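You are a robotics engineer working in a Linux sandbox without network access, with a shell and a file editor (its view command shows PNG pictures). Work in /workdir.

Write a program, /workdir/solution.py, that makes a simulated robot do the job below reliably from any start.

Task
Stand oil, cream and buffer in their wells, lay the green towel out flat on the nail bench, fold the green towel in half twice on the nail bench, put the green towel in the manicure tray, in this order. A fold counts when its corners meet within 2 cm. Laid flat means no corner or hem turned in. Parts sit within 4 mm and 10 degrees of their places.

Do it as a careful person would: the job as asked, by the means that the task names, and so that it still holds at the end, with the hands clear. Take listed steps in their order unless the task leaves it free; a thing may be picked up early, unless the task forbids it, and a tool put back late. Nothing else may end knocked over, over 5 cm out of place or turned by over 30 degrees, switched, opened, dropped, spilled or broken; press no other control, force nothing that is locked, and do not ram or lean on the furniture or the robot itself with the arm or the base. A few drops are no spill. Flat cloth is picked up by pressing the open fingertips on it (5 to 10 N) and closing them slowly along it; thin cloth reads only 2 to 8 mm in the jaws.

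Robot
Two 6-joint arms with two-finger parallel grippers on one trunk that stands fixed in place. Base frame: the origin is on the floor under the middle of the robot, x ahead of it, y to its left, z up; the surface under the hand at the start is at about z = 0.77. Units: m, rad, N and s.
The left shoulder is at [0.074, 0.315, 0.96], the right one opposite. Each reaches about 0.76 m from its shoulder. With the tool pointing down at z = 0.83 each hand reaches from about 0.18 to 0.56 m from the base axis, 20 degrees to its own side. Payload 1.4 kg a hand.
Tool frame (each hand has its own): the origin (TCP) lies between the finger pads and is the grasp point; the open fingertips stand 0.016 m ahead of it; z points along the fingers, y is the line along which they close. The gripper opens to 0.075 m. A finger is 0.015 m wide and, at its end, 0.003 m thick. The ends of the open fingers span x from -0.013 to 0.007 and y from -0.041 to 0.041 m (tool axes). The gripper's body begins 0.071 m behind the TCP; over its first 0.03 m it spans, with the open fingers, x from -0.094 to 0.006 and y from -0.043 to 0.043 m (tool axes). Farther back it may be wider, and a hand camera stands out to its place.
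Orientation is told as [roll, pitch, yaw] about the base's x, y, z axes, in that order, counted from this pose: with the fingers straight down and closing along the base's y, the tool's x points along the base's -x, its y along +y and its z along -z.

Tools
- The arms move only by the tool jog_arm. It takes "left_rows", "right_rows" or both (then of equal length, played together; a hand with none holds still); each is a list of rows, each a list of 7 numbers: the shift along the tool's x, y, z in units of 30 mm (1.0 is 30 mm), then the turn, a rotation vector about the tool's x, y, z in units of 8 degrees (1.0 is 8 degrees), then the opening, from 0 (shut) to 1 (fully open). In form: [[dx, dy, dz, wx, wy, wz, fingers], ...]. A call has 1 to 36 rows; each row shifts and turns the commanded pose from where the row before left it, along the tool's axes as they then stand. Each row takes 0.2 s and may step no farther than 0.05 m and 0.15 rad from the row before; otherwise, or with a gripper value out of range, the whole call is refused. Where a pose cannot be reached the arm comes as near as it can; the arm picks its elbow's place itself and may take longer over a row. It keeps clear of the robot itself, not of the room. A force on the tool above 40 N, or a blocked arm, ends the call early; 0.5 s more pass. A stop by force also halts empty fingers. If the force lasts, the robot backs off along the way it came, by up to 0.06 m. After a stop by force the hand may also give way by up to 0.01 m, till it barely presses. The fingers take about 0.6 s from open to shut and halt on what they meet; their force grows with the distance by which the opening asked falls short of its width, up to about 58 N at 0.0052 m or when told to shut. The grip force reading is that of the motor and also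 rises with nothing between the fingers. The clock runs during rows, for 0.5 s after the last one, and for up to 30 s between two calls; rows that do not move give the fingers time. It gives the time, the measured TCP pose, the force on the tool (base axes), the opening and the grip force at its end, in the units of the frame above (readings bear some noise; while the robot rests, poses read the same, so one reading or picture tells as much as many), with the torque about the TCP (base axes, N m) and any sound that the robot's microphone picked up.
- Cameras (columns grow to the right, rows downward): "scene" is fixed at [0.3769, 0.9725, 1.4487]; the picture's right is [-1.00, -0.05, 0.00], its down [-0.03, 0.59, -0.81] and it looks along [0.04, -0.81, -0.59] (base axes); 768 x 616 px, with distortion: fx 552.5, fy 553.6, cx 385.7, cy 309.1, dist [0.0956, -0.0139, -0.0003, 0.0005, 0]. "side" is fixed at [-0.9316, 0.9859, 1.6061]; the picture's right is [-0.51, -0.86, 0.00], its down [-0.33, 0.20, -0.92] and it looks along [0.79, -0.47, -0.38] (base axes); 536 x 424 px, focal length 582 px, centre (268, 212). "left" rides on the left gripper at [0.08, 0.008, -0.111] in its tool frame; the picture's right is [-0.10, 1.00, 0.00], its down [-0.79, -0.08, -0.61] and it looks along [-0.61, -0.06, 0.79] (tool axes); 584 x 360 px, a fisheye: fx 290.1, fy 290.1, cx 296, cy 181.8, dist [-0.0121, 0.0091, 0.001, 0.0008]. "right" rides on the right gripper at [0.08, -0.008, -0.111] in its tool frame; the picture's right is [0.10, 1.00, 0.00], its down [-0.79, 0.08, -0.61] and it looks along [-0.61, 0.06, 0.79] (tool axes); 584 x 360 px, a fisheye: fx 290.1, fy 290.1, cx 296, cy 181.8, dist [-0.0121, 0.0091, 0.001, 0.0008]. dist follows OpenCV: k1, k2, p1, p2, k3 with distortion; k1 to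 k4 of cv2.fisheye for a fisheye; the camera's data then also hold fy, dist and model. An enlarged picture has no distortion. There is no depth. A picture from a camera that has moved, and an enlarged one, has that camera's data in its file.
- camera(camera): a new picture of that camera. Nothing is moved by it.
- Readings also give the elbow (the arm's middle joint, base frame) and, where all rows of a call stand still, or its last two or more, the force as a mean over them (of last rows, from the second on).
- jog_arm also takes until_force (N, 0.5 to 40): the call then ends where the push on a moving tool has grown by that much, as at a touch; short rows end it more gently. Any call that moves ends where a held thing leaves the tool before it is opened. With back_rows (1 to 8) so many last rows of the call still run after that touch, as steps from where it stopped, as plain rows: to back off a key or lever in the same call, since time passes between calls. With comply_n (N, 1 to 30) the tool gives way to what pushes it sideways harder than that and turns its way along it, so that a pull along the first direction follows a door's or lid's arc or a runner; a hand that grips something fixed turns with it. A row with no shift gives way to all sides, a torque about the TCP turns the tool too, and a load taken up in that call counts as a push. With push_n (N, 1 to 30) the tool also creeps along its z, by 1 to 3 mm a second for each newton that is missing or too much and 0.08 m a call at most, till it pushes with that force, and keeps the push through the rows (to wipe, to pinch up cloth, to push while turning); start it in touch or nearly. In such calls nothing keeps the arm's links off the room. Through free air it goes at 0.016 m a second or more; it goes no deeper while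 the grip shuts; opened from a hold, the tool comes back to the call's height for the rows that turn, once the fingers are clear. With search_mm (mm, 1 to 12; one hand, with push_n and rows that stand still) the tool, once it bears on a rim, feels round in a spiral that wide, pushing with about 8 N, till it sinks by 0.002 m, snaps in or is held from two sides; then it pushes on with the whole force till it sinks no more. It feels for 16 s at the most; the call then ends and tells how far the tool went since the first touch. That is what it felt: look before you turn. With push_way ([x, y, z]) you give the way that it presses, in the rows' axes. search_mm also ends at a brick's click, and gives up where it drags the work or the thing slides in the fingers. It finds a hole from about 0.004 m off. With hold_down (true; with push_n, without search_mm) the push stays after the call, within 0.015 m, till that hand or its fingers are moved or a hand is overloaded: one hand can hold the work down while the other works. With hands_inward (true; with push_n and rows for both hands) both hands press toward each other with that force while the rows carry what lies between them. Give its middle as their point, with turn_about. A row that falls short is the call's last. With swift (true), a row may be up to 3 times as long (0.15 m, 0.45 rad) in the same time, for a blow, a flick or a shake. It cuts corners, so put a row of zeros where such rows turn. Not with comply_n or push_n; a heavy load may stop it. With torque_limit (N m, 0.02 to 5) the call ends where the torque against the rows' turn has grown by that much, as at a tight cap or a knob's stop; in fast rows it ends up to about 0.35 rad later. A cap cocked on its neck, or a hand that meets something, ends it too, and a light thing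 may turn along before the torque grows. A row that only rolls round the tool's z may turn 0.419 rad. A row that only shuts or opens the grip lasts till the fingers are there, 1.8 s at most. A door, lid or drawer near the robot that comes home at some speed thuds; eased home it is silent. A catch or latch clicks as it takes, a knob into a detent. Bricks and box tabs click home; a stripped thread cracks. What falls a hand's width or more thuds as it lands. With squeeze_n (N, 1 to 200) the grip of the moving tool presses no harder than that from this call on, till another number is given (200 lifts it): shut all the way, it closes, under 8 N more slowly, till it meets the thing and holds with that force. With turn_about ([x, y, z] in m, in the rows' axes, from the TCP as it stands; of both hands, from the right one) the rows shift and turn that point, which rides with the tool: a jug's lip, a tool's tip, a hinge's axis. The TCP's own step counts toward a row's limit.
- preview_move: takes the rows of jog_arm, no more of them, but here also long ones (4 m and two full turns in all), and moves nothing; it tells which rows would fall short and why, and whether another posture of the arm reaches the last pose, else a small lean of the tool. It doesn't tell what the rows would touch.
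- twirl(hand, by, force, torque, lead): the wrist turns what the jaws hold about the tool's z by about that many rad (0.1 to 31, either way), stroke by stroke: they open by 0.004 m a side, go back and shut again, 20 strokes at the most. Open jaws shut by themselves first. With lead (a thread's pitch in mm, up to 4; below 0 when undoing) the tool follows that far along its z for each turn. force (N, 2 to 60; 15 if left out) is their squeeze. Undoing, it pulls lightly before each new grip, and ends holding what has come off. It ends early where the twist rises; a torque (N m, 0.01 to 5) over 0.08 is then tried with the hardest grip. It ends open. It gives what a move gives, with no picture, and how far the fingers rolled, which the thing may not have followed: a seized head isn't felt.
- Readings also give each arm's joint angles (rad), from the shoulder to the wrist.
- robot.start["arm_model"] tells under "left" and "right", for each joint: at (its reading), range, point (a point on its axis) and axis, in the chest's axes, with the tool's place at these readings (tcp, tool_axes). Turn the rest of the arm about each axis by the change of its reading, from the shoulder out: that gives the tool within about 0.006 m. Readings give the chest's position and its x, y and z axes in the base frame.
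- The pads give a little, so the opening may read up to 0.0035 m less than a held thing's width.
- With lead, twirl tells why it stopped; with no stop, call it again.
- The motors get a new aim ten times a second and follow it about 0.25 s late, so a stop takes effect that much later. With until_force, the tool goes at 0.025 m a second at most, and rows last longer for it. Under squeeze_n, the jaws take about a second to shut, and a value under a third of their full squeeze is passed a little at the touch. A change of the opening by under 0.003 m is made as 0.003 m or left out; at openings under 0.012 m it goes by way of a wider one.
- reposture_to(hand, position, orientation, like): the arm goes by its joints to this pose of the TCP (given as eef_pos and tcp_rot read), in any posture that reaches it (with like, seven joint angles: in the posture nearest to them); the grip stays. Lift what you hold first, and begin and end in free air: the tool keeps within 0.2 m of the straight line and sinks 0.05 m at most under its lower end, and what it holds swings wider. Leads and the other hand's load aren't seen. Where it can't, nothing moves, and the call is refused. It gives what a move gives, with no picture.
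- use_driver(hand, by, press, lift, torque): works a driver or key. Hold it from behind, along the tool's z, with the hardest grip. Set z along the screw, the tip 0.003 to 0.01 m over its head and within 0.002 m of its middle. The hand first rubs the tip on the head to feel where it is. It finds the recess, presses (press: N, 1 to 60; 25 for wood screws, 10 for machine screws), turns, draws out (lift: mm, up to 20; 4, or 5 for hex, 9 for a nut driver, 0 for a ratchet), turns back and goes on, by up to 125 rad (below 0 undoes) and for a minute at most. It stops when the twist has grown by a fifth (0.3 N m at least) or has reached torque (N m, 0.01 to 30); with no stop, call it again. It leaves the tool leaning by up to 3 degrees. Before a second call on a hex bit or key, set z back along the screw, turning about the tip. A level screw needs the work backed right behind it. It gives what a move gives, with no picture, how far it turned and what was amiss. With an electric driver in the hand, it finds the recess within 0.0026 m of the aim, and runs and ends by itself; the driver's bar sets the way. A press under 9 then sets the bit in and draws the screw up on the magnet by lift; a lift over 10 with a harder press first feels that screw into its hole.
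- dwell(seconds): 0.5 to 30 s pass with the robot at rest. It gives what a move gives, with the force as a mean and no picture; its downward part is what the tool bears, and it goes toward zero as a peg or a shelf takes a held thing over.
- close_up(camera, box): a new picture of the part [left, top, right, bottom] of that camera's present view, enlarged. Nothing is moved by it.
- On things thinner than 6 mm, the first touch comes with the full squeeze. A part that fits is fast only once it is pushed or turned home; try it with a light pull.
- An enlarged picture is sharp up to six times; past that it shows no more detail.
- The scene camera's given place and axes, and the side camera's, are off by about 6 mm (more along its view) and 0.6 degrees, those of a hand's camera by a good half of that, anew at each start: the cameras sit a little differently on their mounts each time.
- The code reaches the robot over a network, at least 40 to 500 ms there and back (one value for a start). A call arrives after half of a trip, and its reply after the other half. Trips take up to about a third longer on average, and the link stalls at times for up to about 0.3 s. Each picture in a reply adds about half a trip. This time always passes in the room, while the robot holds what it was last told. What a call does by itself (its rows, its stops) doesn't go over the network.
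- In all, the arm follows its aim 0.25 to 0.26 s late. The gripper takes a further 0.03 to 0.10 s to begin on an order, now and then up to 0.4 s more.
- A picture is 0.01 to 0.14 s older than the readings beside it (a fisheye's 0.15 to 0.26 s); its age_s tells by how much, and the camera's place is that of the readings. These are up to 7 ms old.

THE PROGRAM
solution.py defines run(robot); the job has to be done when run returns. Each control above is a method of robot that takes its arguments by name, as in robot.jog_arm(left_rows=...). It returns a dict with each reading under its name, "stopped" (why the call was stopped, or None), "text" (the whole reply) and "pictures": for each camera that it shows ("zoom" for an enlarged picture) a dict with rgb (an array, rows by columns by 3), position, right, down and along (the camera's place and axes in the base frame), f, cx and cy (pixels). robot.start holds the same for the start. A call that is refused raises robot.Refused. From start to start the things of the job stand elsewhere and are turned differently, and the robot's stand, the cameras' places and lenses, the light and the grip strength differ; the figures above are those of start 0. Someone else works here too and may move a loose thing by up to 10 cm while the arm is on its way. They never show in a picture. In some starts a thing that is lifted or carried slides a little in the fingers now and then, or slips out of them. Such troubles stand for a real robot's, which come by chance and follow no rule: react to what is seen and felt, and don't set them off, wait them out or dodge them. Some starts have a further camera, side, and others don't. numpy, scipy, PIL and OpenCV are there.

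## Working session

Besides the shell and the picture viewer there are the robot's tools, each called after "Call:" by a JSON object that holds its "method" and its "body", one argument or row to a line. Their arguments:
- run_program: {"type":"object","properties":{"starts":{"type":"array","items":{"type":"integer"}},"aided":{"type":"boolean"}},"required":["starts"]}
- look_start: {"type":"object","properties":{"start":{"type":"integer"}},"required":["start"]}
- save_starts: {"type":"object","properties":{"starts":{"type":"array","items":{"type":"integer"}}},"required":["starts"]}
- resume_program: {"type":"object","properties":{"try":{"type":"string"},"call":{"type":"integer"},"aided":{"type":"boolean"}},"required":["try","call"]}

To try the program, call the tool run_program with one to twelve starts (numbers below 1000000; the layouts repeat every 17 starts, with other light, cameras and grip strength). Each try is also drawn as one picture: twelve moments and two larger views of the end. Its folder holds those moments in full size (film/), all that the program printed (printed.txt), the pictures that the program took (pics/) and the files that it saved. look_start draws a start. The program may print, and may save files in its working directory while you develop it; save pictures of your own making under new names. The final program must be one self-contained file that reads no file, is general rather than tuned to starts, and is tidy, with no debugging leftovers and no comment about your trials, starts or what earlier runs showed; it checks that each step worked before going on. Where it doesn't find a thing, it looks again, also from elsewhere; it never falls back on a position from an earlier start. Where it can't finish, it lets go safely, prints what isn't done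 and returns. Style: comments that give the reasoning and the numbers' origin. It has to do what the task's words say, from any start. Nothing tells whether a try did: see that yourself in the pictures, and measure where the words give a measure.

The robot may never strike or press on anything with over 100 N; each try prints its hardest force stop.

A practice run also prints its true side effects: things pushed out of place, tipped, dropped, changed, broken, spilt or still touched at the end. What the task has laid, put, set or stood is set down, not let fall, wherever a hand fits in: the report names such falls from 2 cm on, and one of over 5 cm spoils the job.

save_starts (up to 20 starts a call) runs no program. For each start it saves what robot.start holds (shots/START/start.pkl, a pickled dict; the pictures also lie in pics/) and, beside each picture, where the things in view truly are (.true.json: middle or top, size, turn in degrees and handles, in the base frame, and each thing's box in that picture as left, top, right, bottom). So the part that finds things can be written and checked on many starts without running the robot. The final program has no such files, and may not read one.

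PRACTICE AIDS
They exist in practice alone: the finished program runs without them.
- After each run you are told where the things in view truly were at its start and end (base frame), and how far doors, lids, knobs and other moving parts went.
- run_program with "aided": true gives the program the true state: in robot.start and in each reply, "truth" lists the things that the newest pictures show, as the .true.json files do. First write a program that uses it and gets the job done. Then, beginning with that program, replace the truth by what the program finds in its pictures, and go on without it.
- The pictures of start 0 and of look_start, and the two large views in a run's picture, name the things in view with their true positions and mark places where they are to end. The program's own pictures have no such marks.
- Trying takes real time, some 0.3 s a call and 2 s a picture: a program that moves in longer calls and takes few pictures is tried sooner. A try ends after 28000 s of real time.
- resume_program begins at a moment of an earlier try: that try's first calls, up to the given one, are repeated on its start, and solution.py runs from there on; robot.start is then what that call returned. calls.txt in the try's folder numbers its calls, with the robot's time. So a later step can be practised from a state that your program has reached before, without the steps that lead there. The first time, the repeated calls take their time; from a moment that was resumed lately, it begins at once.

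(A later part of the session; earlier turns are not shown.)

Call:
{"method": "run_program", "body": {
  "starts": [102,103,104,105,106,107,108,109,110,111,112,113],
  "aided": false
}}

```text
start 102: the program ran to its end; ended at 174 s after 60 calls; force stops 0; side effects: none; picture: runs/043_start102/film.png
truly, at the start (base frame, m): manicure tray middle [0.47, 0.443, 0.781], turned 4.0 degrees; cuticle oil middle [0.549, 0.388, 0.817], turned 14.0 degrees; hand cream middle [0.403, 0.394, 0.799], turned -11.0 degrees; nail buffer middle [0.48, 0.368, 0.821], turned 16.0 degrees; green towel middle [0.426, -0.22, 0.792], its own corners [[0.457, -0.15, 0.773], [0.316, -0.203, 0.773], [0.344, -0.318, 0.773], [0.535, -0.262, 0.842]], 26% lying open; nail bench top [0.522, 0.065, 0.77], turned -90.0 degrees; manicure tray top [0.472, 0.413, 0.776], turned 4.0 degrees
truly, at the end (base frame, m): manicure tray middle [0.47, 0.443, 0.781], turned 4.0 degrees; cuticle oil middle [0.549, 0.388, 0.817], turned 14.0 degrees; hand cream middle [0.403, 0.394, 0.799], turned -11.0 degrees; nail buffer middle [0.48, 0.368, 0.821], turned 16.0 degrees; green towel middle [0.426, -0.22, 0.792], its own corners [[0.457, -0.15, 0.773], [0.316, -0.203, 0.773], [0.344, -0.318, 0.773], [0.535, -0.262, 0.842]], 26% lying open; nail bench top [0.522, 0.065, 0.77], turned -90.0 degrees; manicure tray top [0.472, 0.413, 0.776], turned 4.0 degrees; pink t-shirt middle [0.459, -0.559, 0.803], its own corners (two of the hem, then the upper outer ends) [[0.45, -0.479, 0.771], [0.46, -0.551, 0.771], [0.359, -0.607, 0.771], [0.531, -0.503, 0.771]], the middle of its top edge [0.434, -0.644, 0.775], 20% lying open; dust extractor switch middle [0.531, -0.44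, 0.799], turned to -18.0 degrees (shut -18.0, open 18.0); blank swatch middle [0.402, -0.785, 0.777], turned -90.0 degrees
truly, parts that move: dust extractor switch turns from -18 (shut) to 18 (open) degrees: -18 at the start, -18 to -18 on the way, -18 at the end; make-up mirror switch turns from -18 (shut) to 18 (open) degrees: -18 at the start, -18 to -18 on the way, -18 at the end
Stopped: the cameras cannot be calibrated on the tray
Not done: oil, cream and buffer stood in their wells; the towel laid out flat; the towel folded twice; the towel put in the tray

start 103: the program ran to its end; ended at 1270 s after 583 calls; force stops 0; side effects: none; picture: runs/043_start103/film.png
truly, at the start (base frame, m): manicure tray middle [0.469, 0.364, 0.781], turned 91.0 degrees; cuticle oil middle [0.528, 0.44, 0.817], turned 101.0 degrees; hand cream middle [0.515, 0.295, 0.799], turned 76.0 degrees; nail buffer middle [0.544, 0.37, 0.821], turned 103.0 degrees; green towel middle [0.411, -0.439, 0.797], its own corners [[0.45, -0.378, 0.773], [0.304, -0.426, 0.773], [0.338, -0.396, 0.825], [0.535, -0.52, 0.805]], 22% lying open; nail bench top [0.522, -0.085, 0.77], turned -90.0 degrees; manicure tray top [0.499, 0.365, 0.776], turned 91.0 degrees; wax pot middle [0.432, 0.69, 0.804], turned -90.0 degrees; make-up mirror middle [0.682, 0.355, 0.995], turned -90.0 degrees
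truly, at the end (base frame, m): manicure tray middle [0.469, 0.364, 0.781], turned 91.0 degrees; cuticle oil middle [0.366, 0.278, 0.817], turned 152.0 degrees; hand cream middle [0.364, 0.363, 0.799], turned 65.0 degrees; nail buffer middle [0.363, 0.448, 0.821], turned 88.0 degrees; green towel middle [0.527, -0.102, 0.777], its own corners [[0.507, 0.082, 0.779], [0.6, -0.229, 0.8], [0.429, -0.297, 0.776], [0.452, 0.11, 0.775]], 63% lying open; nail bench top [0.522, -0.085, 0.77], turned -90.0 degrees; manicure tray top [0.499, 0.365, 0.776], turned 91.0 degrees; wax pot middle [0.432, 0.69, 0.804], turned -90.0 degrees; pink t-shirt middle [0.459, -0.709, 0.803], its own corners (two of the hem, then the upper outer ends) [[0.45, -0.629, 0.771], [0.46, -0.701, 0.771], [0.359, -0.757, 0.771], [0.531, -0.653, 0.771]], the middle of its top edge [0.434, -0.794, 0.775], 20% lying open; dust extractor switch middle [0.531, -0.59, 0.799], turned to -18.0 degrees (shut -18.0, open 18.0)
truly, parts that move: dust extractor switch turns from -18 (shut) to 18 (open) degrees: -18 at the start, -18 to -18 on the way, -18 at the end; make-up mirror switch turns from -18 (shut) to 18 (open) degrees: -18 at the start, -18 to -18 on the way, -18 at the end; wax heater dial turns from 0 (shut) to 180 (open) degrees: 0 at the start, 0 to 0 on the way, 0 at the end; nail cupboard left door turns from 0 (shut) to 100 (open) degrees: 0 at the start, 0 to 0 on the way, 0 at the end; dust extractor drawer slides from 0 (shut) to 160 (open) mm: -0 at the start, -0 to -0 on the way, -0 at the end; nail drill switch slides from 0 (shut) to 12 (open) mm: -0 at the start, -0 to -0 on the way, -0 at the end; nail cupboard right door turns from 0 (shut) to 100 (open) degrees: 0 at the start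, 0 to 0 on the way, 0 at the end
Trying again, as the oil is not where it was
The corners of the first fold lie about 31 mm apart.
Trying again, as the corners do not meet
The corners of the first fold lie about 28 mm apart.
Trying again, as the corners do not meet
Trying again, as the towel slipped from the fingers
Stopped: the towel does not come to lie flat
Not done: the towel laid out flat; the towel folded twice; the towel put in the tray

start 104: the program ran to its end; ended at 195 s after 64 calls; force stops 0; side effects: none; picture: runs/043_start104/film.png
truly, at the start (base frame, m): manicure tray middle [0.467, 0.395, 0.781], turned -90.0 degrees; cuticle oil middle [0.407, 0.32, 0.817], turned -80.0 degrees; hand cream middle [0.422, 0.465, 0.799], turned -105.0 degrees; nail buffer middle [0.392, 0.39, 0.821], turned -78.0 degrees; green towel middle [0.424, -0.235, 0.8], its own corners [[0.449, -0.172, 0.773], [0.315, -0.236, 0.773], [0.334, -0.213, 0.816], [0.54, -0.27, 0.845]], 21% lying open; nail bench top [0.522, 0.065, 0.77], turned -90.0 degrees; manicure tray top [0.437, 0.395, 0.776], turned -90.0 degrees
truly, at the end (base frame, m): manicure tray middle [0.467, 0.395, 0.781], turned -90.0 degrees; cuticle oil middle [0.407, 0.32, 0.817], turned -80.0 degrees; hand cream middle [0.422, 0.465, 0.799], turned -105.0 degrees; nail buffer middle [0.392, 0.39, 0.821], turned -78.0 degrees; green towel middle [0.424, -0.235, 0.8], its own corners [[0.449, -0.172, 0.773], [0.315, -0.236, 0.773], [0.334, -0.213, 0.816], [0.54, -0.27, 0.845]], 21% lying open; nail bench top [0.522, 0.065, 0.77], turned -90.0 degrees; manicure tray top [0.437, 0.395, 0.776], turned -90.0 degrees; pink t-shirt middle [0.458, -0.559, 0.803], its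 own corners (two of the hem, then the upper outer ends) [[0.45, -0.479, 0.771], [0.46, -0.551, 0.771], [0.359, -0.607, 0.771], [0.531, -0.503, 0.771]], the middle of its top edge [0.434, -0.644, 0.775], 20% lying open; blank swatch middle [0.402, -0.785, 0.777], turned -90.0 degrees; dust extractor switch middle [0.531, -0.44, 0.799], turned to -18.0 degrees (shut -18.0, open 18.0)
truly, parts that move: dust extractor switch turns from -18 (shut) to 18 (open) degrees: -18 at the start, -18 to -18 on the way, -18 at the end; make-up mirror switch turns from -18 (shut) to 18 (open) degrees: -18 at the start, -18 to -18 on the way, -18 at the end
Stopped: the cameras cannot be calibrated on the tray
Not done: oil, cream and buffer stood in their wells; the towel laid out flat; the towel folded twice; the towel put in the tray

start 105: the program ran to its end; ended at 1420 s after 790 calls; force stops 1, the hardest at 40 N; side effects: none; picture: runs/043_start105/film.png
truly, at the start (base frame, m): manicure tray middle [0.519, 0.248, 0.781], turned -91.0 degrees; cuticle oil middle [0.458, 0.173, 0.817], turned -81.0 degrees; hand cream middle [0.475, 0.318, 0.799], turned -106.0 degrees; nail buffer middle [0.444, 0.243, 0.821], turned -79.0 degrees; green towel middle [0.453, -0.438, 0.797], its own corners [[0.483, -0.374, 0.773], [0.343, -0.424, 0.772], [0.362, -0.398, 0.814], [0.585, -0.522, 0.789]], 23% lying open; nail bench top [0.572, -0.085, 0.77], turned -90.0 degrees; manicure tray top [0.489, 0.248, 0.776], turned -91.0 degrees; wax pot middle [0.482, 0.69, 0.804], turned -90.0 degrees
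truly, at the end (base frame, m): manicure tray middle [0.52, 0.248, 0.781], turned -91.0 degrees; cuticle oil middle [0.625, 0.332, 0.817], turned -120.0 degrees; hand cream middle [0.626, 0.246, 0.799], turned -25.0 degrees; nail buffer middle [0.624, 0.161, 0.821], turned -91.0 degrees; green towel middle [0.475, 0.249, 0.788], its own corners [[0.503, 0.139, 0.797], [0.534, 0.145, 0.783], [0.53, 0.139, 0.779], [0.539, 0.159, 0.796]], 26% lying open; nail bench top [0.572, -0.085, 0.77], turned -90.0 degrees; manicure tray top [0.49, 0.248, 0.776], turned -91.0 degrees; wax pot middle [0.482, 0.69, 0.804], turned -90.0 degrees; pink t-shirt middle [0.508, -0.709, 0.803], its own corners (two of the hem, then the upper outer ends) [[0.5, -0.629, 0.771], [0.51, -0.701, 0.771], [0.409, -0.757, 0.771], [0.581, -0.653, 0.771]], the middle of its top edge [0.484, -0.794, 0.775], 20% lying open; dust extractor switch middle [0.581, -0.59, 0.799], turned to -18.0 degrees (shut -18.0, open 18.0)
truly, parts that move: dust extractor switch turns from -18 (shut) to 18 (open) degrees: -18 at the start, -18 to -18 on the way, -18 at the end; make-up mirror switch turns from -18 (shut) to 18 (open) degrees: -18 at the start, -18 to -18 on the way, -18 at the end; nail cupboard right door turns from 0 (shut) to 100 (open) degrees: 0 at the start, 0 to 0 on the way, 0 at the end; wax heater dial turns from 0 (shut) to 180 (open) degrees: 0 at the start, 0 to 0 on the way, 0 at the end; nail cupboard left door turns from 0 (shut) to 100 (open) degrees: 0 at the start, 0 to 0 on the way, 0 at the end; dust extractor drawer slides from 0 (shut) to 160 (open) mm: -0 at the start, -0 to -0 on the way, -0 at the end; nail drill switch slides from 0 (shut) to 12 (open) mm: -0 at the start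, -0 to -0 on the way, -0 at the end
Trying again, as the left hand finds no pinch there
Trying again, as no corner trails within the left hand's reach
Trying again, as no corner trails within the left hand's reach
The corners of the first fold lie about 26 mm apart.
Trying again, as the corners do not meet
Trying again, as no corner trails within the left hand's reach
Trying again, as the left hand finds no pinch there
The corners of the first fold lie about 29 mm apart.
The corners of the second fold lie about 27 mm apart.
Not done: the towel folded twice

start 106: the program ran to its end; ended at 1299 s after 697 calls; force stops 0; side effects: none; picture: runs/043_start106/film.png
truly, at the start (base frame, m): manicure tray middle [0.468, 0.244, 0.781], turned -87.0 degrees; cuticle oil middle [0.411, 0.166, 0.817], turned -77.0 degrees; hand cream middle [0.419, 0.312, 0.799], turned -102.0 degrees; nail buffer middle [0.393, 0.236, 0.821], turned -75.0 degrees; green towel middle [0.393, -0.366, 0.794], its own corners [[0.399, -0.297, 0.773], [0.266, -0.38, 0.754], [0.297, -0.379, 0.824], [0.542, -0.332, 0.798]], 25% lying open; nail bench top [0.522, -0.085, 0.77], turned -90.0 degrees; manicure tray top [0.438, 0.243, 0.776], turned -87.0 degrees
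truly, at the end (base frame, m): manicure tray middle [0.468, 0.244, 0.781], turned -87.0 degrees; cuticle oil middle [0.569, 0.333, 0.817], turned -148.0 degrees; hand cream middle [0.571, 0.248, 0.799], turned -38.0 degrees; nail buffer middle [0.577, 0.164, 0.821], turned -88.0 degrees; green towel middle [0.422, 0.243, 0.788], its own corners [[0.477, 0.141, 0.801], [0.486, 0.151, 0.779], [0.475, 0.138, 0.783], [0.464, 0.131, 0.8]], 26% lying open; nail bench top [0.522, -0.085, 0.77], turned -90.0 degrees; manicure tray top [0.438, 0.243, 0.776], turned -87.0 degrees; pink t-shirt middle [0.458, -0.709, 0.803], its own corners (two of the hem, then the upper outer ends) [[0.45, -0.629, 0.771], [0.46, -0.701, 0.771], [0.359, -0.757, 0.771], [0.531, -0.653, 0.771]], the middle of its top edge [0.434, -0.794, 0.775], 20% lying open; wax pot middle [0.432, 0.69, 0.804], turned -90.0 degrees; dust extractor switch middle [0.531, -0.591, 0.799], turned to -18.0 degrees (shut -18.0, open 18.0)
truly, parts that move: dust extractor switch turns from -18 (shut) to 18 (open) degrees: -18 at the start, -18 to -18 on the way, -18 at the end; make-up mirror switch turns from -18 (shut) to 18 (open) degrees: -18 at the start, -18 to -18 on the way, -18 at the end; nail cupboard right door turns from 0 (shut) to 100 (open) degrees: 0 at the start, 0 to 0 on the way, 0 at the end; dust extractor drawer slides from 0 (shut) to 160 (open) mm: -0 at the start, -0 to -0 on the way, -0 at the end; nail drill switch slides from 0 (shut) to 12 (open) mm: -0 at the start, -0 to -0 on the way, -0 at the end; nail cupboard left door turns from 0 (shut) to 100 (open) degrees: 0 at the start, 0 to 0 on the way, 0 at the end
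Trying again, as the right hand finds no pinch there
The corners of the first fold lie about 18 mm apart.
The corners of the second fold lie about 28 mm apart.
Trying again, as the corners do not meet
Trying again, as no corner trails within the left hand's reach
The corners of the first fold lie about 22 mm apart.
The corners of the second fold lie about 26 mm apart.
Trying again, as the cream is not in the fingers
Not done: the towel folded twice

start 107: the program ran to its end; ended at 1171 s after 556 calls; force stops 0; side effects: none; picture: runs/043_start107/film.png
truly, at the start (base frame, m): manicure tray middle [0.467, 0.345, 0.781], turned -90.0 degrees; cuticle oil middle [0.407, 0.27, 0.817], turned -80.0 degrees; hand cream middle [0.422, 0.415, 0.799], turned -105.0 degrees; nail buffer middle [0.392, 0.34, 0.821], turned -78.0 degrees; green towel middle [0.399, -0.334, 0.796], its own corners [[0.44, -0.279, 0.773], [0.287, -0.323, 0.771], [0.327, -0.295, 0.828], [0.535, -0.409, 0.801]], 22% lying open; nail bench top [0.522, 0.015, 0.77], turned -90.0 degrees; manicure tray top [0.437, 0.345, 0.776], turned -90.0 degrees; wax pot middle [0.432, 0.79, 0.804], turned -90.0 degrees; make-up mirror middle [0.682, 0.455, 0.995], turned -90.0 degrees
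truly, at the end (base frame, m): manicure tray middle [0.467, 0.345, 0.781], turned -90.0 degrees; cuticle oil middle [0.573, 0.43, 0.817], turned -110.0 degrees; hand cream middle [0.573, 0.345, 0.799], turned -25.0 degrees; nail buffer middle [0.572, 0.259, 0.821], turned -91.0 degrees; green towel middle [0.444, 0.335, 0.788], its own corners [[0.522, 0.254, 0.802], [0.517, 0.251, 0.78], [0.512, 0.236, 0.784], [0.511, 0.233, 0.797]], 27% lying open; nail bench top [0.522, 0.015, 0.77], turned -90.0 degrees; manicure tray top [0.437, 0.345, 0.776], turned -90.0 degrees; pink t-shirt middle [0.459, -0.609, 0.803], its own corners (two of the hem, then the upper outer ends) [[0.45, -0.529, 0.771], [0.46, -0.601, 0.771], [0.359, -0.657, 0.771], [0.531, -0.553, 0.771]], the middle of its top edge [0.434, -0.694, 0.775], 20% lying open; dust extractor switch middle [0.531, -0.49, 0.799], turned to -18.0 degrees (shut -18.0, open 18.0); wax pot middle [0.432, 0.79, 0.804], turned -90.0 degrees; blank swatch middle [0.402, -0.835, 0.777], turned -90.0 degrees
truly, parts that move: dust extractor switch turns from -18 (shut) to 18 (open) degrees: -18 at the start, -18 to -18 on the way, -18 at the end; make-up mirror switch turns from -18 (shut) to 18 (open) degrees: -18 at the start, -18 to -18 on the way, -18 at the end; nail cupboard right door turns from 0 (shut) to 100 (open) degrees: 0 at the start, 0 to 0 on the way, 0 at the end; wax heater dial turns from 0 (shut) to 180 (open) degrees: 0 at the start, 0 to 0 on the way, 0 at the end; nail cupboard left door turns from 0 (shut) to 100 (open) degrees: 0 at the start, 0 to 0 on the way, 0 at the end; dust extractor drawer slides from 0 (shut) to 160 (open) mm: -0 at the start, -0 to -0 on the way, 0 at the end; nail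 drill switch slides from 0 (shut) to 12 (open) mm: -0 at the start, -0 to -0 on the way, -0 at the end
The corners of the first fold lie about 22 mm apart.
Trying again, as the corners do not meet
The corners of the first fold lie about 28 mm apart.
Trying again, as the corners do not meet
The corners of the first fold lie about 20 mm apart.
The corners of the second fold lie about 18 mm apart.
The job is done.

start 108: the program ran to its end; ended at 1206 s after 632 calls; force stops 0; side effects: none; picture: runs/043_start108/film.png
truly, at the start (base frame, m): manicure tray middle [0.467, 0.283, 0.781], turned -89.0 degrees; cuticle oil middle [0.408, 0.208, 0.817], turned -79.0 degrees; hand cream middle [0.422, 0.353, 0.799], turned -104.0 degrees; nail buffer middle [0.392, 0.278, 0.821], turned -77.0 degrees; green towel middle [0.361, -0.329, 0.787], its own corners [[0.386, -0.251, 0.773], [0.311, -0.335, 0.684], [0.282, -0.391, 0.8], [0.536, -0.298, 0.789]], 28% lying open; nail bench top [0.522, -0.035, 0.77], turned -90.0 degrees; manicure tray top [0.437, 0.283, 0.776], turned -89.0 degrees
truly, at the end (base frame, m): manicure tray middle [0.467, 0.283, 0.781], turned -89.0 degrees; cuticle oil middle [0.573, 0.369, 0.817], turned -110.0 degrees; hand cream middle [0.574, 0.284, 0.799], turned -25.0 degrees; nail buffer middle [0.574, 0.198, 0.821], turned -89.0 degrees; green towel middle [0.427, 0.272, 0.788], its own corners [[0.487, 0.166, 0.779], [0.486, 0.176, 0.803], [0.472, 0.165, 0.799], [0.476, 0.165, 0.784]], 27% lying open; nail bench top [0.522, -0.035, 0.77], turned -90.0 degrees; manicure tray top [0.437, 0.283, 0.776], turned -89.0 degrees; pink t-shirt middle [0.459, -0.659, 0.803], its own corners (two of the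 hem, then the upper outer ends) [[0.45, -0.579, 0.771], [0.46, -0.651, 0.771], [0.359, -0.707, 0.771], [0.531, -0.603, 0.771]], the middle of its top edge [0.434, -0.744, 0.775], 20% lying open; dust extractor switch middle [0.531, -0.54, 0.799], turned to -18.0 degrees (shut -18.0, open 18.0); wax pot middle [0.432, 0.74, 0.804], turned -90.0 degrees
truly, parts that move: dust extractor switch turns from -18 (shut) to 18 (open) degrees: -18 at the start, -18 to -18 on the way, -18 at the end; make-up mirror switch turns from -18 (shut) to 18 (open) degrees: -18 at the start, -18 to -18 on the way, -18 at the end; nail cupboard right door turns from 0 (shut) to 100 (open) degrees: 0 at the start, 0 to 0 on the way, 0 at the end; nail cupboard left door turns from 0 (shut) to 100 (open) degrees: 0 at the start, 0 to 0 on the way, 0 at the end; dust extractor drawer slides from 0 (shut) to 160 (open) mm: -0 at the start, -0 to -0 on the way, -0 at the end; nail drill switch slides from 0 (shut) to 12 (open) mm: -0 at the start, -0 to -0 on the way, -0 at the end
Trying again, as the towel does not come up in the fingers
Trying again, as the towel no longer lies flat
The corners of the first fold lie about 30 mm apart.
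Trying again, as the corners do not meet
The corners of the first fold lie about 10 mm apart.
The corners of the second fold lie about 20 mm apart.
Trying again, as the corners do not meet
The corners of the first fold lie about 19 mm apart.
The corners of the second fold lie about 22 mm apart.
Not done: the towel folded twice

start 109: the program ran to its end; ended at 1104 s after 619 calls; force stops 0; side effects: none; picture: runs/043_start109/film.png
truly, at the start (base frame, m): manicure tray middle [0.462, 0.329, 0.781], turned -92.0 degrees; cuticle oil middle [0.4, 0.256, 0.817], turned -82.0 degrees; hand cream middle [0.419, 0.4, 0.799], turned -107.0 degrees; nail buffer middle [0.387, 0.326, 0.821], turned -80.0 degrees; green towel middle [0.423, -0.261, 0.799], its own corners [[0.449, -0.194, 0.773], [0.315, -0.265, 0.773], [0.326, -0.246, 0.809], [0.536, -0.311, 0.837]], 21% lying open; nail bench top [0.522, 0.015, 0.77], turned -90.0 degrees; manicure tray top [0.432, 0.33, 0.776], turned -92.0 degrees; wax pot middle [0.432, 0.79, 0.804], turned -90.0 degrees; make-up mirror middle [0.682, 0.455, 0.995], turned -90.0 degrees
truly, at the end (base frame, m): manicure tray middle [0.462, 0.329, 0.781], turned -92.0 degrees; cuticle oil middle [0.57, 0.41, 0.817], turned -95.0 degrees; hand cream middle [0.568, 0.325, 0.799], turned -15.0 degrees; nail buffer middle [0.565, 0.24, 0.821], turned -93.0 degrees; green towel middle [0.422, 0.323, 0.788], its own corners [[0.47, 0.215, 0.781], [0.484, 0.221, 0.795], [0.475, 0.216, 0.798], [0.482, 0.233, 0.779]], 25% lying open; nail bench top [0.522, 0.015, 0.77], turned -90.0 degrees; manicure tray top [0.432, 0.33, 0.776], turned -92.0 degrees; pink t-shirt middle [0.458, -0.609, 0.803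], its own corners (two of the hem, then the upper outer ends) [[0.45, -0.529, 0.771], [0.46, -0.601, 0.771], [0.359, -0.657, 0.771], [0.531, -0.553, 0.771]], the middle of its top edge [0.434, -0.694, 0.775], 20% lying open; dust extractor switch middle [0.531, -0.49, 0.799], turned to -18.0 degrees (shut -18.0, open 18.0); wax pot middle [0.432, 0.79, 0.804], turned -90.0 degrees; blank swatch middle [0.402, -0.835, 0.777], turned -90.0 degrees
truly, parts that move: dust extractor switch turns from -18 (shut) to 18 (open) degrees: -18 at the start, -18 to -18 on the way, -18 at the end; make-up mirror switch turns from -18 (shut) to 18 (open) degrees: -18 at the start, -18 to -18 on the way, -18 at the end; nail cupboard right door turns from 0 (shut) to 100 (open) degrees: 0 at the start, 0 to 0 on the way, 0 at the end; nail cupboard left door turns from 0 (shut) to 100 (open) degrees: 0 at the start, 0 to 0 on the way, 0 at the end; dust extractor drawer slides from 0 (shut) to 160 (open) mm: -0 at the start, -0 to -0 on the way, -0 at the end; nail drill switch slides from 0 (shut) to 12 (open) mm: -0 at the start, -0 to -0 on the way, -0 at the end
Trying again, as the towel does not come up in the fingers
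Trying again, as the towel no longer lies flat
The corners of the first fold lie about 22 mm apart.
The corners of the second fold lie about 18 mm apart.
Trying again, as the hand has no room round the cream
Trying again, as the hand has no room round the cream
Trying again, as the hand has no room round the cream
Not done: the towel folded twice

start 110: the program ran to its end; ended at 1404 s after 739 calls; force stops 1, the hardest at 40 N; side effects: none; picture: runs/043_start110/film.png
truly, at the start (base frame, m): manicure tray middle [0.462, 0.344, 0.781], turned 88.0 degrees; cuticle oil middle [0.524, 0.417, 0.817], turned 98.0 degrees; hand cream middle [0.505, 0.272, 0.799], turned 73.0 degrees; nail buffer middle [0.537, 0.346, 0.821], turned 100.0 degrees; green towel middle [0.422, -0.375, 0.795], its own corners [[0.463, -0.313, 0.773], [0.317, -0.35, 0.773], [0.337, -0.325, 0.809], [0.53, -0.469, 0.796]], 23% lying open; nail bench top [0.522, -0.035, 0.77], turned -90.0 degrees; manicure tray top [0.492, 0.343, 0.776], turned 88.0 degrees; wax pot middle [0.432, 0.74, 0.804], turned -90.0 degrees; make-up mirror middle [0.682, 0.405, 0.995], turned -90.0 degrees
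truly, at the end (base frame, m): manicure tray middle [0.462, 0.344, 0.781], turned 88.0 degrees; cuticle oil middle [0.356, 0.261, 0.817], turned 115.0 degrees; hand cream middle [0.358, 0.347, 0.799], turned 63.0 degrees; nail buffer middle [0.36, 0.431, 0.821], turned 85.0 degrees; green towel middle [0.476, 0.344, 0.788], its own corners [[0.51, 0.234, 0.786], [0.519, 0.233, 0.792], [0.523, 0.229, 0.798], [0.529, 0.248, 0.779]], 26% lying open; nail bench top [0.522, -0.035, 0.77], turned -90.0 degrees; manicure tray top [0.492, 0.343, 0.776], turned 88.0 degrees; pink t-shirt middle [0.459, -0.659, 0.803], its own corners (two of the hem, then the upper outer ends) [[0.45, -0.579, 0.771], [0.46, -0.651, 0.771], [0.359, -0.707, 0.771], [0.531, -0.603, 0.771]], the middle of its top edge [0.434, -0.744, 0.775], 20% lying open; wax pot middle [0.432, 0.74, 0.804], turned -90.0 degrees; dust extractor switch middle [0.531, -0.54, 0.799], turned to -18.0 degrees (shut -18.0, open 18.0)
truly, parts that move: dust extractor switch turns from -18 (shut) to 18 (open) degrees: -18 at the start, -18 to -18 on the way, -18 at the end; make-up mirror switch turns from -18 (shut) to 18 (open) degrees: -18 at the start, -18 to -18 on the way, -18 at the end; wax heater dial turns from 0 (shut) to 180 (open) degrees: 0 at the start, 0 to 0 on the way, 0 at the end; nail cupboard right door turns from 0 (shut) to 100 (open) degrees: 0 at the start, 0 to 0 on the way, 0 at the end; nail cupboard left door turns from 0 (shut) to 100 (open) degrees: 0 at the start, 0 to 0 on the way, 0 at the end; dust extractor drawer slides from 0 (shut) to 160 (open) mm: -0 at the start, -0 to -0 on the way, -0 at the end; nail drill switch slides from 0 (shut) to 12 (open) mm: -0 at the start,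 -0 to -0 on the way, -0 at the end
Trying again, as the oil is not in the fingers
Trying again, as the oil is not where it was
Trying again, as the towel does not come up in the fingers
Trying again, as the towel no longer lies flat
The corners of the first fold lie about 24 mm apart.
The corners of the second fold lie about 21 mm apart.
Not done: the towel folded twice

start 111: the program ran to its end; ended at 242 s after 120 calls; force stops 0; side effects: none; picture: runs/043_start111/film.png
truly, at the start (base frame, m): manicure tray middle [0.517, 0.245, 0.781], turned -90.0 degrees; cuticle oil middle [0.457, 0.17, 0.817], turned -80.0 degrees; hand cream middle [0.472, 0.315, 0.799], turned -105.0 degrees; nail buffer middle [0.442, 0.24, 0.821], turned -78.0 degrees; green towel middle [0.451, -0.383, 0.796], its own corners [[0.455, -0.312, 0.773], [0.345, -0.411, 0.773], [0.358, -0.387, 0.821], [0.584, -0.391, 0.818]], 22% lying open; nail bench top [0.572, -0.085, 0.77], turned -90.0 degrees; manicure tray top [0.487, 0.245, 0.776], turned -90.0 degrees; wax pot middle [0.482, 0.69, 0.804], turned -90.0 degrees
truly, at the end (base frame, m): manicure tray middle [0.517, 0.245, 0.781], turned -90.0 degrees; cuticle oil middle [0.623, 0.33, 0.817], turned -158.0 degrees; hand cream middle [0.472, 0.315, 0.799], turned -105.0 degrees; nail buffer middle [0.442, 0.24, 0.821], turned -78.0 degrees; green towel middle [0.451, -0.383, 0.796], its own corners [[0.455, -0.312, 0.773], [0.345, -0.411, 0.773], [0.358, -0.387, 0.821], [0.584, -0.391, 0.818]], 22% lying open; nail bench top [0.572, -0.085, 0.77], turned -90.0 degrees; manicure tray top [0.487, 0.245, 0.776], turned -90.0 degrees; wax pot middle [0.482, 0.69, 0.804], turned -90.0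 degrees; pink t-shirt middle [0.508, -0.709, 0.803], its own corners (two of the hem, then the upper outer ends) [[0.5, -0.629, 0.771], [0.51, -0.701, 0.771], [0.409, -0.757, 0.771], [0.581, -0.653, 0.771]], the middle of its top edge [0.484, -0.794, 0.775], 20% lying open
truly, parts that move: dust extractor switch turns from -18 (shut) to 18 (open) degrees: -18 at the start, -18 to -18 on the way, -18 at the end; make-up mirror switch turns from -18 (shut) to 18 (open) degrees: -18 at the start, -18 to -18 on the way, -18 at the end; nail cupboard right door turns from 0 (shut) to 100 (open) degrees: 0 at the start, 0 to 0 on the way, 0 at the end; wax heater dial turns from 0 (shut) to 180 (open) degrees: 0 at the start, 0 to 0 on the way, 0 at the end
Trying again, as the cream is not where it was
Trying again, as the cream is not where it was
Trying again, as the cream is not where it was
Trying again, as the cream is not where it was
Trying again, as the cream is not where it was
Stopped: the cream does not stand in its well
Not done: oil, cream and buffer stood in their wells; the towel laid out flat; the towel folded twice; the towel put in the tray

start 112: the program ran to its end; ended at 1447 s after 737 calls; force stops 0; side effects: none; picture: runs/043_start112/film.png
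truly, at the start (base frame, m): manicure tray middle [0.561, 0.281, 0.781], turned -89.0 degrees; cuticle oil middle [0.503, 0.205, 0.817], turned -79.0 degrees; hand cream middle [0.515, 0.35, 0.799], turned -104.0 degrees; nail buffer middle [0.487, 0.274, 0.821], turned -77.0 degrees; green towel middle [0.508, -0.331, 0.798], its own corners [[0.554, -0.277, 0.773], [0.403, -0.32, 0.773], [0.422, -0.305, 0.813], [0.614, -0.394, 0.825]], 20% lying open; nail bench top [0.622, -0.035, 0.77], turned -90.0 degrees; manicure tray top [0.531, 0.28, 0.776], turned -89.0 degrees
truly, at the end (base frame, m): manicure tray middle [0.558, 0.279, 0.781], turned -87.0 degrees; cuticle oil middle [0.66, 0.368, 0.817], turned -155.0 degrees; hand cream middle [0.663, 0.284, 0.799], turned -22.0 degrees; nail buffer middle [0.667, 0.199, 0.821], turned -85.0 degrees; green towel middle [0.52, 0.264, 0.788], its own corners [[0.585, 0.167, 0.784], [0.591, 0.158, 0.788], [0.588, 0.178, 0.795], [0.578, 0.168, 0.779]], 27% lying open; nail bench top [0.622, -0.035, 0.77], turned -90.0 degrees; manicure tray top [0.528, 0.277, 0.776], turned -87.0 degrees; pink t-shirt middle [0.558, -0.659, 0.803], its own corners (two of the hem, then the upper outer ends) [[0.55, -0.579, 0.771], [0.56, -0.651, 0.771], [0.459, -0.707, 0.771], [0.631, -0.603, 0.771]], the middle of its top edge [0.534, -0.744, 0.775], 20% lying open
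truly, parts that move: make-up mirror switch turns from -18 (shut) to 18 (open) degrees: -18 at the start, -18 to -18 on the way, -18 at the end; nail cupboard right door turns from 0 (shut) to 100 (open) degrees: 0 at the start, 0 to 0 on the way, 0 at the end; wax heater dial turns from 0 (shut) to 180 (open) degrees: 0 at the start, 0 to 0 on the way, 0 at the end; nail cupboard left door turns from 0 (shut) to 100 (open) degrees: 0 at the start, 0 to 0 on the way, 0 at the end; dust extractor drawer slides from 0 (shut) to 160 (open) mm: -0 at the start, -0 to -0 on the way, -0 at the end; dust extractor switch turns from -18 (shut) to 18 (open) degrees: -18 at the start, -18 to -18 on the way, -18 at the end; nail drill switch slides from 0 (shut) to 12 (open) mm: -0 at the start, -0 to -0 on the way, -0 at the end
Trying again, as no corner trails within the left hand's reach
Trying again, as no corner trails within the left hand's reach
Trying again, as no corner trails within the left hand's reach
Trying again, as no corner trails within the left hand's reach
Trying again, as no corner trails within the left hand's reach
Trying again, as no corner trails within the left hand's reach
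Trying again, as no corner trails within the left hand's reach
The corners of the first fold lie about 15 mm apart.
The corners of the second fold lie about 17 mm apart.
The job is done.

start 113: the program ran to its end; ended at 1122 s after 614 calls; force stops 0; side effects: none; picture: runs/043_start113/film.png
truly, at the start (base frame, m): manicure tray middle [0.522, 0.326, 0.781], turned -90.0 degrees; cuticle oil middle [0.462, 0.252, 0.817], turned -80.0 degrees; hand cream middle [0.477, 0.397, 0.799], turned -105.0 degrees; nail buffer middle [0.447, 0.322, 0.821], turned -78.0 degrees; green towel middle [0.466, -0.324, 0.798], its own corners [[0.508, -0.268, 0.773], [0.362, -0.288, 0.773], [0.394, -0.262, 0.816], [0.585, -0.417, 0.8]], 23% lying open; nail bench top [0.572, 0.015, 0.77], turned -90.0 degrees; manicure tray top [0.492, 0.327, 0.776], turned -90.0 degrees
truly, at the end (base frame, m): manicure tray middle [0.522, 0.327, 0.781], turned -90.0 degrees; cuticle oil middle [0.628, 0.411, 0.817], turned -110.0 degrees; hand cream middle [0.628, 0.326, 0.799], turned -26.0 degrees; nail buffer middle [0.627, 0.241, 0.821], turned -90.0 degrees; green towel middle [0.489, 0.324, 0.789], its own corners [[0.548, 0.235, 0.779], [0.559, 0.236, 0.797], [0.561, 0.221, 0.789], [0.561, 0.235, 0.783]], 26% lying open; nail bench top [0.572, 0.015, 0.77], turned -90.0 degrees; manicure tray top [0.492, 0.327, 0.776], turned -90.0 degrees; pink t-shirt middle [0.508, -0.609, 0.803], its own corners (two of the hem, then the upper outer ends) [[0.5, -0.529, 0.771], [0.51, -0.601, 0.771], [0.409, -0.657, 0.771], [0.581, -0.553, 0.771]], the middle of its top edge [0.484, -0.694, 0.775], 20% lying open; dust extractor switch middle [0.581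, -0.49, 0.799], turned to -18.0 degrees (shut -18.0, open 18.0)
truly, parts that move: dust extractor switch turns from -18 (shut) to 18 (open) degrees: -18 at the start, -18 to -18 on the way, -18 at the end; make-up mirror switch turns from -18 (shut) to 18 (open) degrees: -18 at the start, -18 to -18 on the way, -18 at the end; nail cupboard right door turns from 0 (shut) to 100 (open) degrees: 0 at the start, 0 to 0 on the way, 0 at the end; nail cupboard left door turns from 0 (shut) to 100 (open) degrees: 0 at the start, 0 to 0 on the way, 0 at the end; dust extractor drawer slides from 0 (shut) to 160 (open) mm: -0 at the start, -0 to -0 on the way, -0 at the end; nail drill switch slides from 0 (shut) to 12 (open) mm: -0 at the start, -0 to -0 on the way, -0 at the end
Trying again, as the towel does not come up in the fingers
Trying again, as the towel no longer lies flat
Trying again, as the towel does not come up in the fingers
The corners of the first fold lie about 11 mm apart.
The corners of the second fold lie about 20 mm apart.
The job is done.
```

```bash
cd /workdir && ls runs/043_start102 runs/043_start102/pics runs/043_start104/pics && cat src/f_cal.py && sed -n 1,40p src/d_view.py | head -5 && grep -n "def white_balance" -A22 src/*.py
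```

```text
runs/043_start102:
calls.txt
film
film.png
pics
printed.txt
solution.py

runs/043_start102/pics:
000_left.json
000_left.png
000_right.json
000_right.png
000_scene.json
000_scene.png
000_side.json
000_side.png
003_scene.json
003_scene.png
004_zoom.json
004_zoom.png
007_left.json
007_left.png
009_left.json
009_left.png
012_left.json
012_left.png
016_right.json
016_right.png
019_right.json
019_right.png
022_right.json
022_right.png
025_right.json
025_right.png
027_right.json
027_right.png
031_zoom.json
031_zoom.png
032_scene.json
032_scene.png
033_zoom.json
033_zoom.png
036_left.json
036_left.png
038_left.json
038_left.png
041_left.json
041_left.png
045_right.json
045_right.png
047_right.json
047_right.png
051_right.json
051_right.png
054_right.json
054_right.png
057_zoom.json
057_zoom.png
058_scene.json
058_scene.png
059_zoom.json
059_zoom.png
061_left.json
061_left.png
064_left.json
064_left.png
066_left.json
066_left.png
071_right.json
071_right.png
073_right.json
073_right.png
076_right.json
076_right.png
078_right.json
078_right.png
081_zoom.json
081_zoom.png

runs/043_start104/pics:
000_left.json
000_left.png
000_right.json
000_right.png
000_scene.json
000_scene.png
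000_side.json
000_side.png
002_scene.json
002_scene.png
003_zoom.json
003_zoom.png
006_left.json
006_left.png
009_left.json
009_left.png
011_left.json
011_left.png
016_right.json
016_right.png
019_right.json
019_right.png
022_right.json
022_right.png
025_right.json
025_right.png
028_right.json
028_right.png
031_zoom.json
031_zoom.png
032_scene.json
032_scene.png
033_zoom.json
033_zoom.png
036_left.json
036_left.png
039_left.json
039_left.png
041_left.json
041_left.png
046_right.json
046_right.png
049_right.json
049_right.png
051_right.json
051_right.png
055_right.json
055_right.png
057_right.json
057_right.png
060_zoom.json
060_zoom.png
061_scene.json
061_scene.png
062_zoom.json
062_zoom.png
064_left.json
064_left.png
067_left.json
067_left.png
069_left.json
069_left.png
073_right.json
073_right.png
076_right.json
076_right.png
079_right.json
079_right.png
081_right.json
081_right.png
084_right.json
084_right.png
087_zoom.json
087_zoom.png

# ---------------------------------------------------------------------------------------- calibration

class Calibration:
    """Brings both arms and the scene camera into one frame, from what each camera sees of the tray."""

    # Expected sizes (rad, m). Arm: six joint offsets, shift, then turn and shift of the camera on its mount.
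    ARM = [0.006, 0.008, 0.014, 0.04, 0.03, 0.03] + [0.012, 0.008, 0.005] + [0.006] * 3 + [0.003] * 3
    SCENE = [0.012] * 3 + [0.008] * 3
    TRAY = [0.1, 0.1, 0.1]

    def __init__(self, rig, tray):
        self.rig, self.first, self.tray = rig, tray, tray
        self.sizes = np.array(self.ARM * 2 + self.SCENE + self.TRAY)
        self.x = np.zeros(len(self.sizes))
        self.seen = []

    def apply(self, x):
        for arm, part in zip(self.rig.arms, (x[:15], x[15:30])):
            arm.offset, arm.shift, arm.mount_turn, arm.mount_shift = np.split(part, [6, 9, 12])
        self.rig.scene_turn, self.rig.scene_shift = x[30:33], x[33:36]
        self.tray = Tray(self.first.p[:2] + x[36:38], self.first.yaw + x[38])

    def look(self, arm, turn, shift):
        """Take a picture, from a camera that is off by so much at the most, and use it if it fits the others."""
        view = self.rig.look(arm, None if arm else self.tray.box(0.02, 0.09))
        count, information = search_camera(view, self.tray, turn, shift)
        # What the joint model leaves unexplained from pose to pose: about 0.15 degrees and 0.7 mm.
        spread = np.linalg.inv(information + 1e-3 * np.eye(6)) + np.diag([0.0025] * 3 + [0.0007] * 3) ** 2
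        self.seen.append((view, self.tray, view.p, view.R, np.linalg.cholesky(np.linalg.inv(spread)).T))
        fit = least_squares(lambda u: np.r_[self.misses(u * self.sizes).ravel(), u], self.x / self.sizes, max_nfev=8)
        # Sound pictures miss the joint fit by up to 4 of their standard deviations, wrong matches by 8 or more.
        worst = np.linalg.norm(self.misses(fit.x * self.sizes), axis=1).max()
        log(" cal", arm and arm.name, count, "worst %.1f" % worst)
        good = count >= 150 and worst < 5.5
        if good:
            self.x = fit.x * self.sizes
        else:
            self.seen.pop()
        self.apply(self.x)
        return good

    def misses(self, x):
        self.apply(x)
        parts = []
        for view, tray, p_seen, R_seen, weight in self.seen:
            p, R = self.rig.camera_pose(view)
            back = tray.R @ self.tray.R.T
            parts.append(weight @ np.r_[vec_of(back @ R @ R_seen.T), tray.p + back @ (p - self.tray.p) - p_seen])
        return np.array(parts)


def find_tray(rig):
    """The tray and the picture it was found in: the scene camera's, or failing that the left hand's."""
    for arm in (None, rig.left, None):
        if arm:
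            rig.travel({arm: (np.array([0.3, 0.3, 1.02]), aim(0.0, 0.3))}, rest=2)
        else:
            rig.park()
        view = rig.look(arm)
        tray, support = search_tray(view)
        log("tray", mm(tray.p), round(np.degrees(tray.yaw)), "support %.2f" % support)
        if support > 0.2:
            return tray, view
    raise Trouble("the manicure tray is not in sight")


def track_tray(rig, tray):
    """The tray as it stands now, and an enlarged picture of it and its surroundings from the scene camera."""
    for _ in range(3):
        rig.park()
        view = rig.look(None, tray.box(0.07, 0.1))
        given = copy.copy(view)
        count, _ = search_camera(view, tray, 0.012, 0.01)
        ends = given.on_level(view.project(tray.to_base([[-0.1, 0, 0], [0.1, 0, 0]])), Tray.TOP)
        now = Tray(ends.mean(0), heading(ends[1] - ends[0]))
        log(' tray', count, mm(now.p - tray.p), round(np.degrees(wrap(now.yaw - tray.yaw)), 2))
        if count >= 150 and np.abs(now.box(0) - tray.box(0)).max() < 0.002:
            return tray, view
        tray = now if count >= 150 else find_tray(rig)[0]
    raise Trouble("the manicure tray cannot be made out")


def calibrate(rig):
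    """Calibrate arms and cameras on the tray. Returns the tray and the pictures taken on the way."""
    # Each hand looks from three sides, so that the errors of its joints can be told apart; further places stand
    # by for pictures that do not fit. Given as x and y from the tray's middle, height, yaw and lean.
    stations = {rig.left: [(-0.04, 0.0, 0.97, 0, 12), (-0.04, -0.07, 0.96, 45, 15), (-0.08, -0.28, 0.95, 5, 15),
                           (-0.06, 0.04, 0.99, -25, 15), (-0.07, -0.14, 0.98, 25, 15)],
                rig.right: [(-0.03, -0.2, 0.96, 50, 15), (0.0, -0.22, 0.93, 15, 30), (-0.08, -0.3, 0.95, 75, 10),
                            (-0.06, -0.17, 0.98, 35, 20), (-0.05, -0.26, 0.97, 60, 20)]}
    for _ in range(3):
        tray, first = find_tray(rig)
        calibration, views = Calibration(rig, tray), [first]
        for arm in rig.arms:
            arm.fence = tray.p[:2] + [Tray.MIRROR, -0.25]   # until the mirror is seen: all that lies behind the tray
        rig.park()
        calibration.look(None, 0.015, 0.01)
        for arm, places in stations.items():
            fitted = 0
            for dx, dy, z, yaw, least in places:
                p, yaw = at(tray.p[:2] + [dx, dy], z), np.radians(yaw)
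                lean = arm.least_lean(p, yaw, np.radians(least), np.radians(least + 40))
                if fitted < 3 and lean is not None:
                    rig.travel({arm: (p, aim(yaw, lean))}, rest=2)
                    fitted += calibration.look(arm, *((0.06, 0.012) if fitted else (0.2, 0.03)))
            rig.park(arm)
        # The tray is the gauge, so it must have stood still: the scene camera has to agree with itself.
        views += [seen[0] for seen in calibration.seen]
        if calibration.look(None, 0.015, 0.01) and all(sum(v.arm is arm for v in views) >= 2 for arm in rig.arms):
            for view in views:
                view.p, view.R = rig.camera_pose(view)
            for arm in rig.arms:
                arm.fence[0] = calibration.tray.p[0] + Tray.MIRROR
            return calibration.tray, views
    raise Trouble("the cameras cannot be calibrated on the tray")

# ------------------------------------------------------------------------------------------- pictures

class View:
    """A picture with its camera: p is the camera's place, the columns of R are its right, down and along."""
src/d_view.py:90:def white_balance(rgb):
src/d_view.py-91-    """Gains that take a strong cast out, given the gripper's grey body or a picture of the whole room.
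src/d_view.py-92-
src/d_view.py-93-    Sound cameras show both within a tenth of this warm grey, and the tests for colours allow for that much.
src/d_view.py-94-    """
src/d_view.py-95-    colour = np.median((rgb + 1.0) / (rgb[..., 1:2] + 1.0), axis=(0, 1))
src/d_view.py-96-    cast = np.log(colour / [1.1, 1.0, 0.91])
src/d_view.py-97-    return np.exp(-cast * np.clip(abs(cast).max() / 0.1 - 1, 0, 1)).astype(np.float32)
src/d_view.py-98-
src/d_view.py-99-
src/d_view.py-100-class Plan:
src/d_view.py-101-    """A grid on a level, for maps as seen from above: rows run along x, columns along y."""
src/d_view.py-102-
src/d_view.py-103-    def __init__(self, low, high, step):
src/d_view.py-104-        self.low, self.step = np.array(low, float), step
src/d_view.py-105-        self.xy = np.stack(np.meshgrid(np.arange(low[0], high[0], step), np.arange(low[1], high[1], step),
src/d_view.py-106-                                       indexing="ij"), -1)
src/d_view.py-107-        self.shape = self.xy.shape[:2]
src/d_view.py-108-
src/d_view.py-109-    def points(self, z):
src/d_view.py-110-        return np.concatenate([self.xy, np.full(self.shape + (1,), z)], -1)
src/d_view.py-111-
src/d_view.py-112-    def draw(self, view, image, z, outside=0.0):
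```

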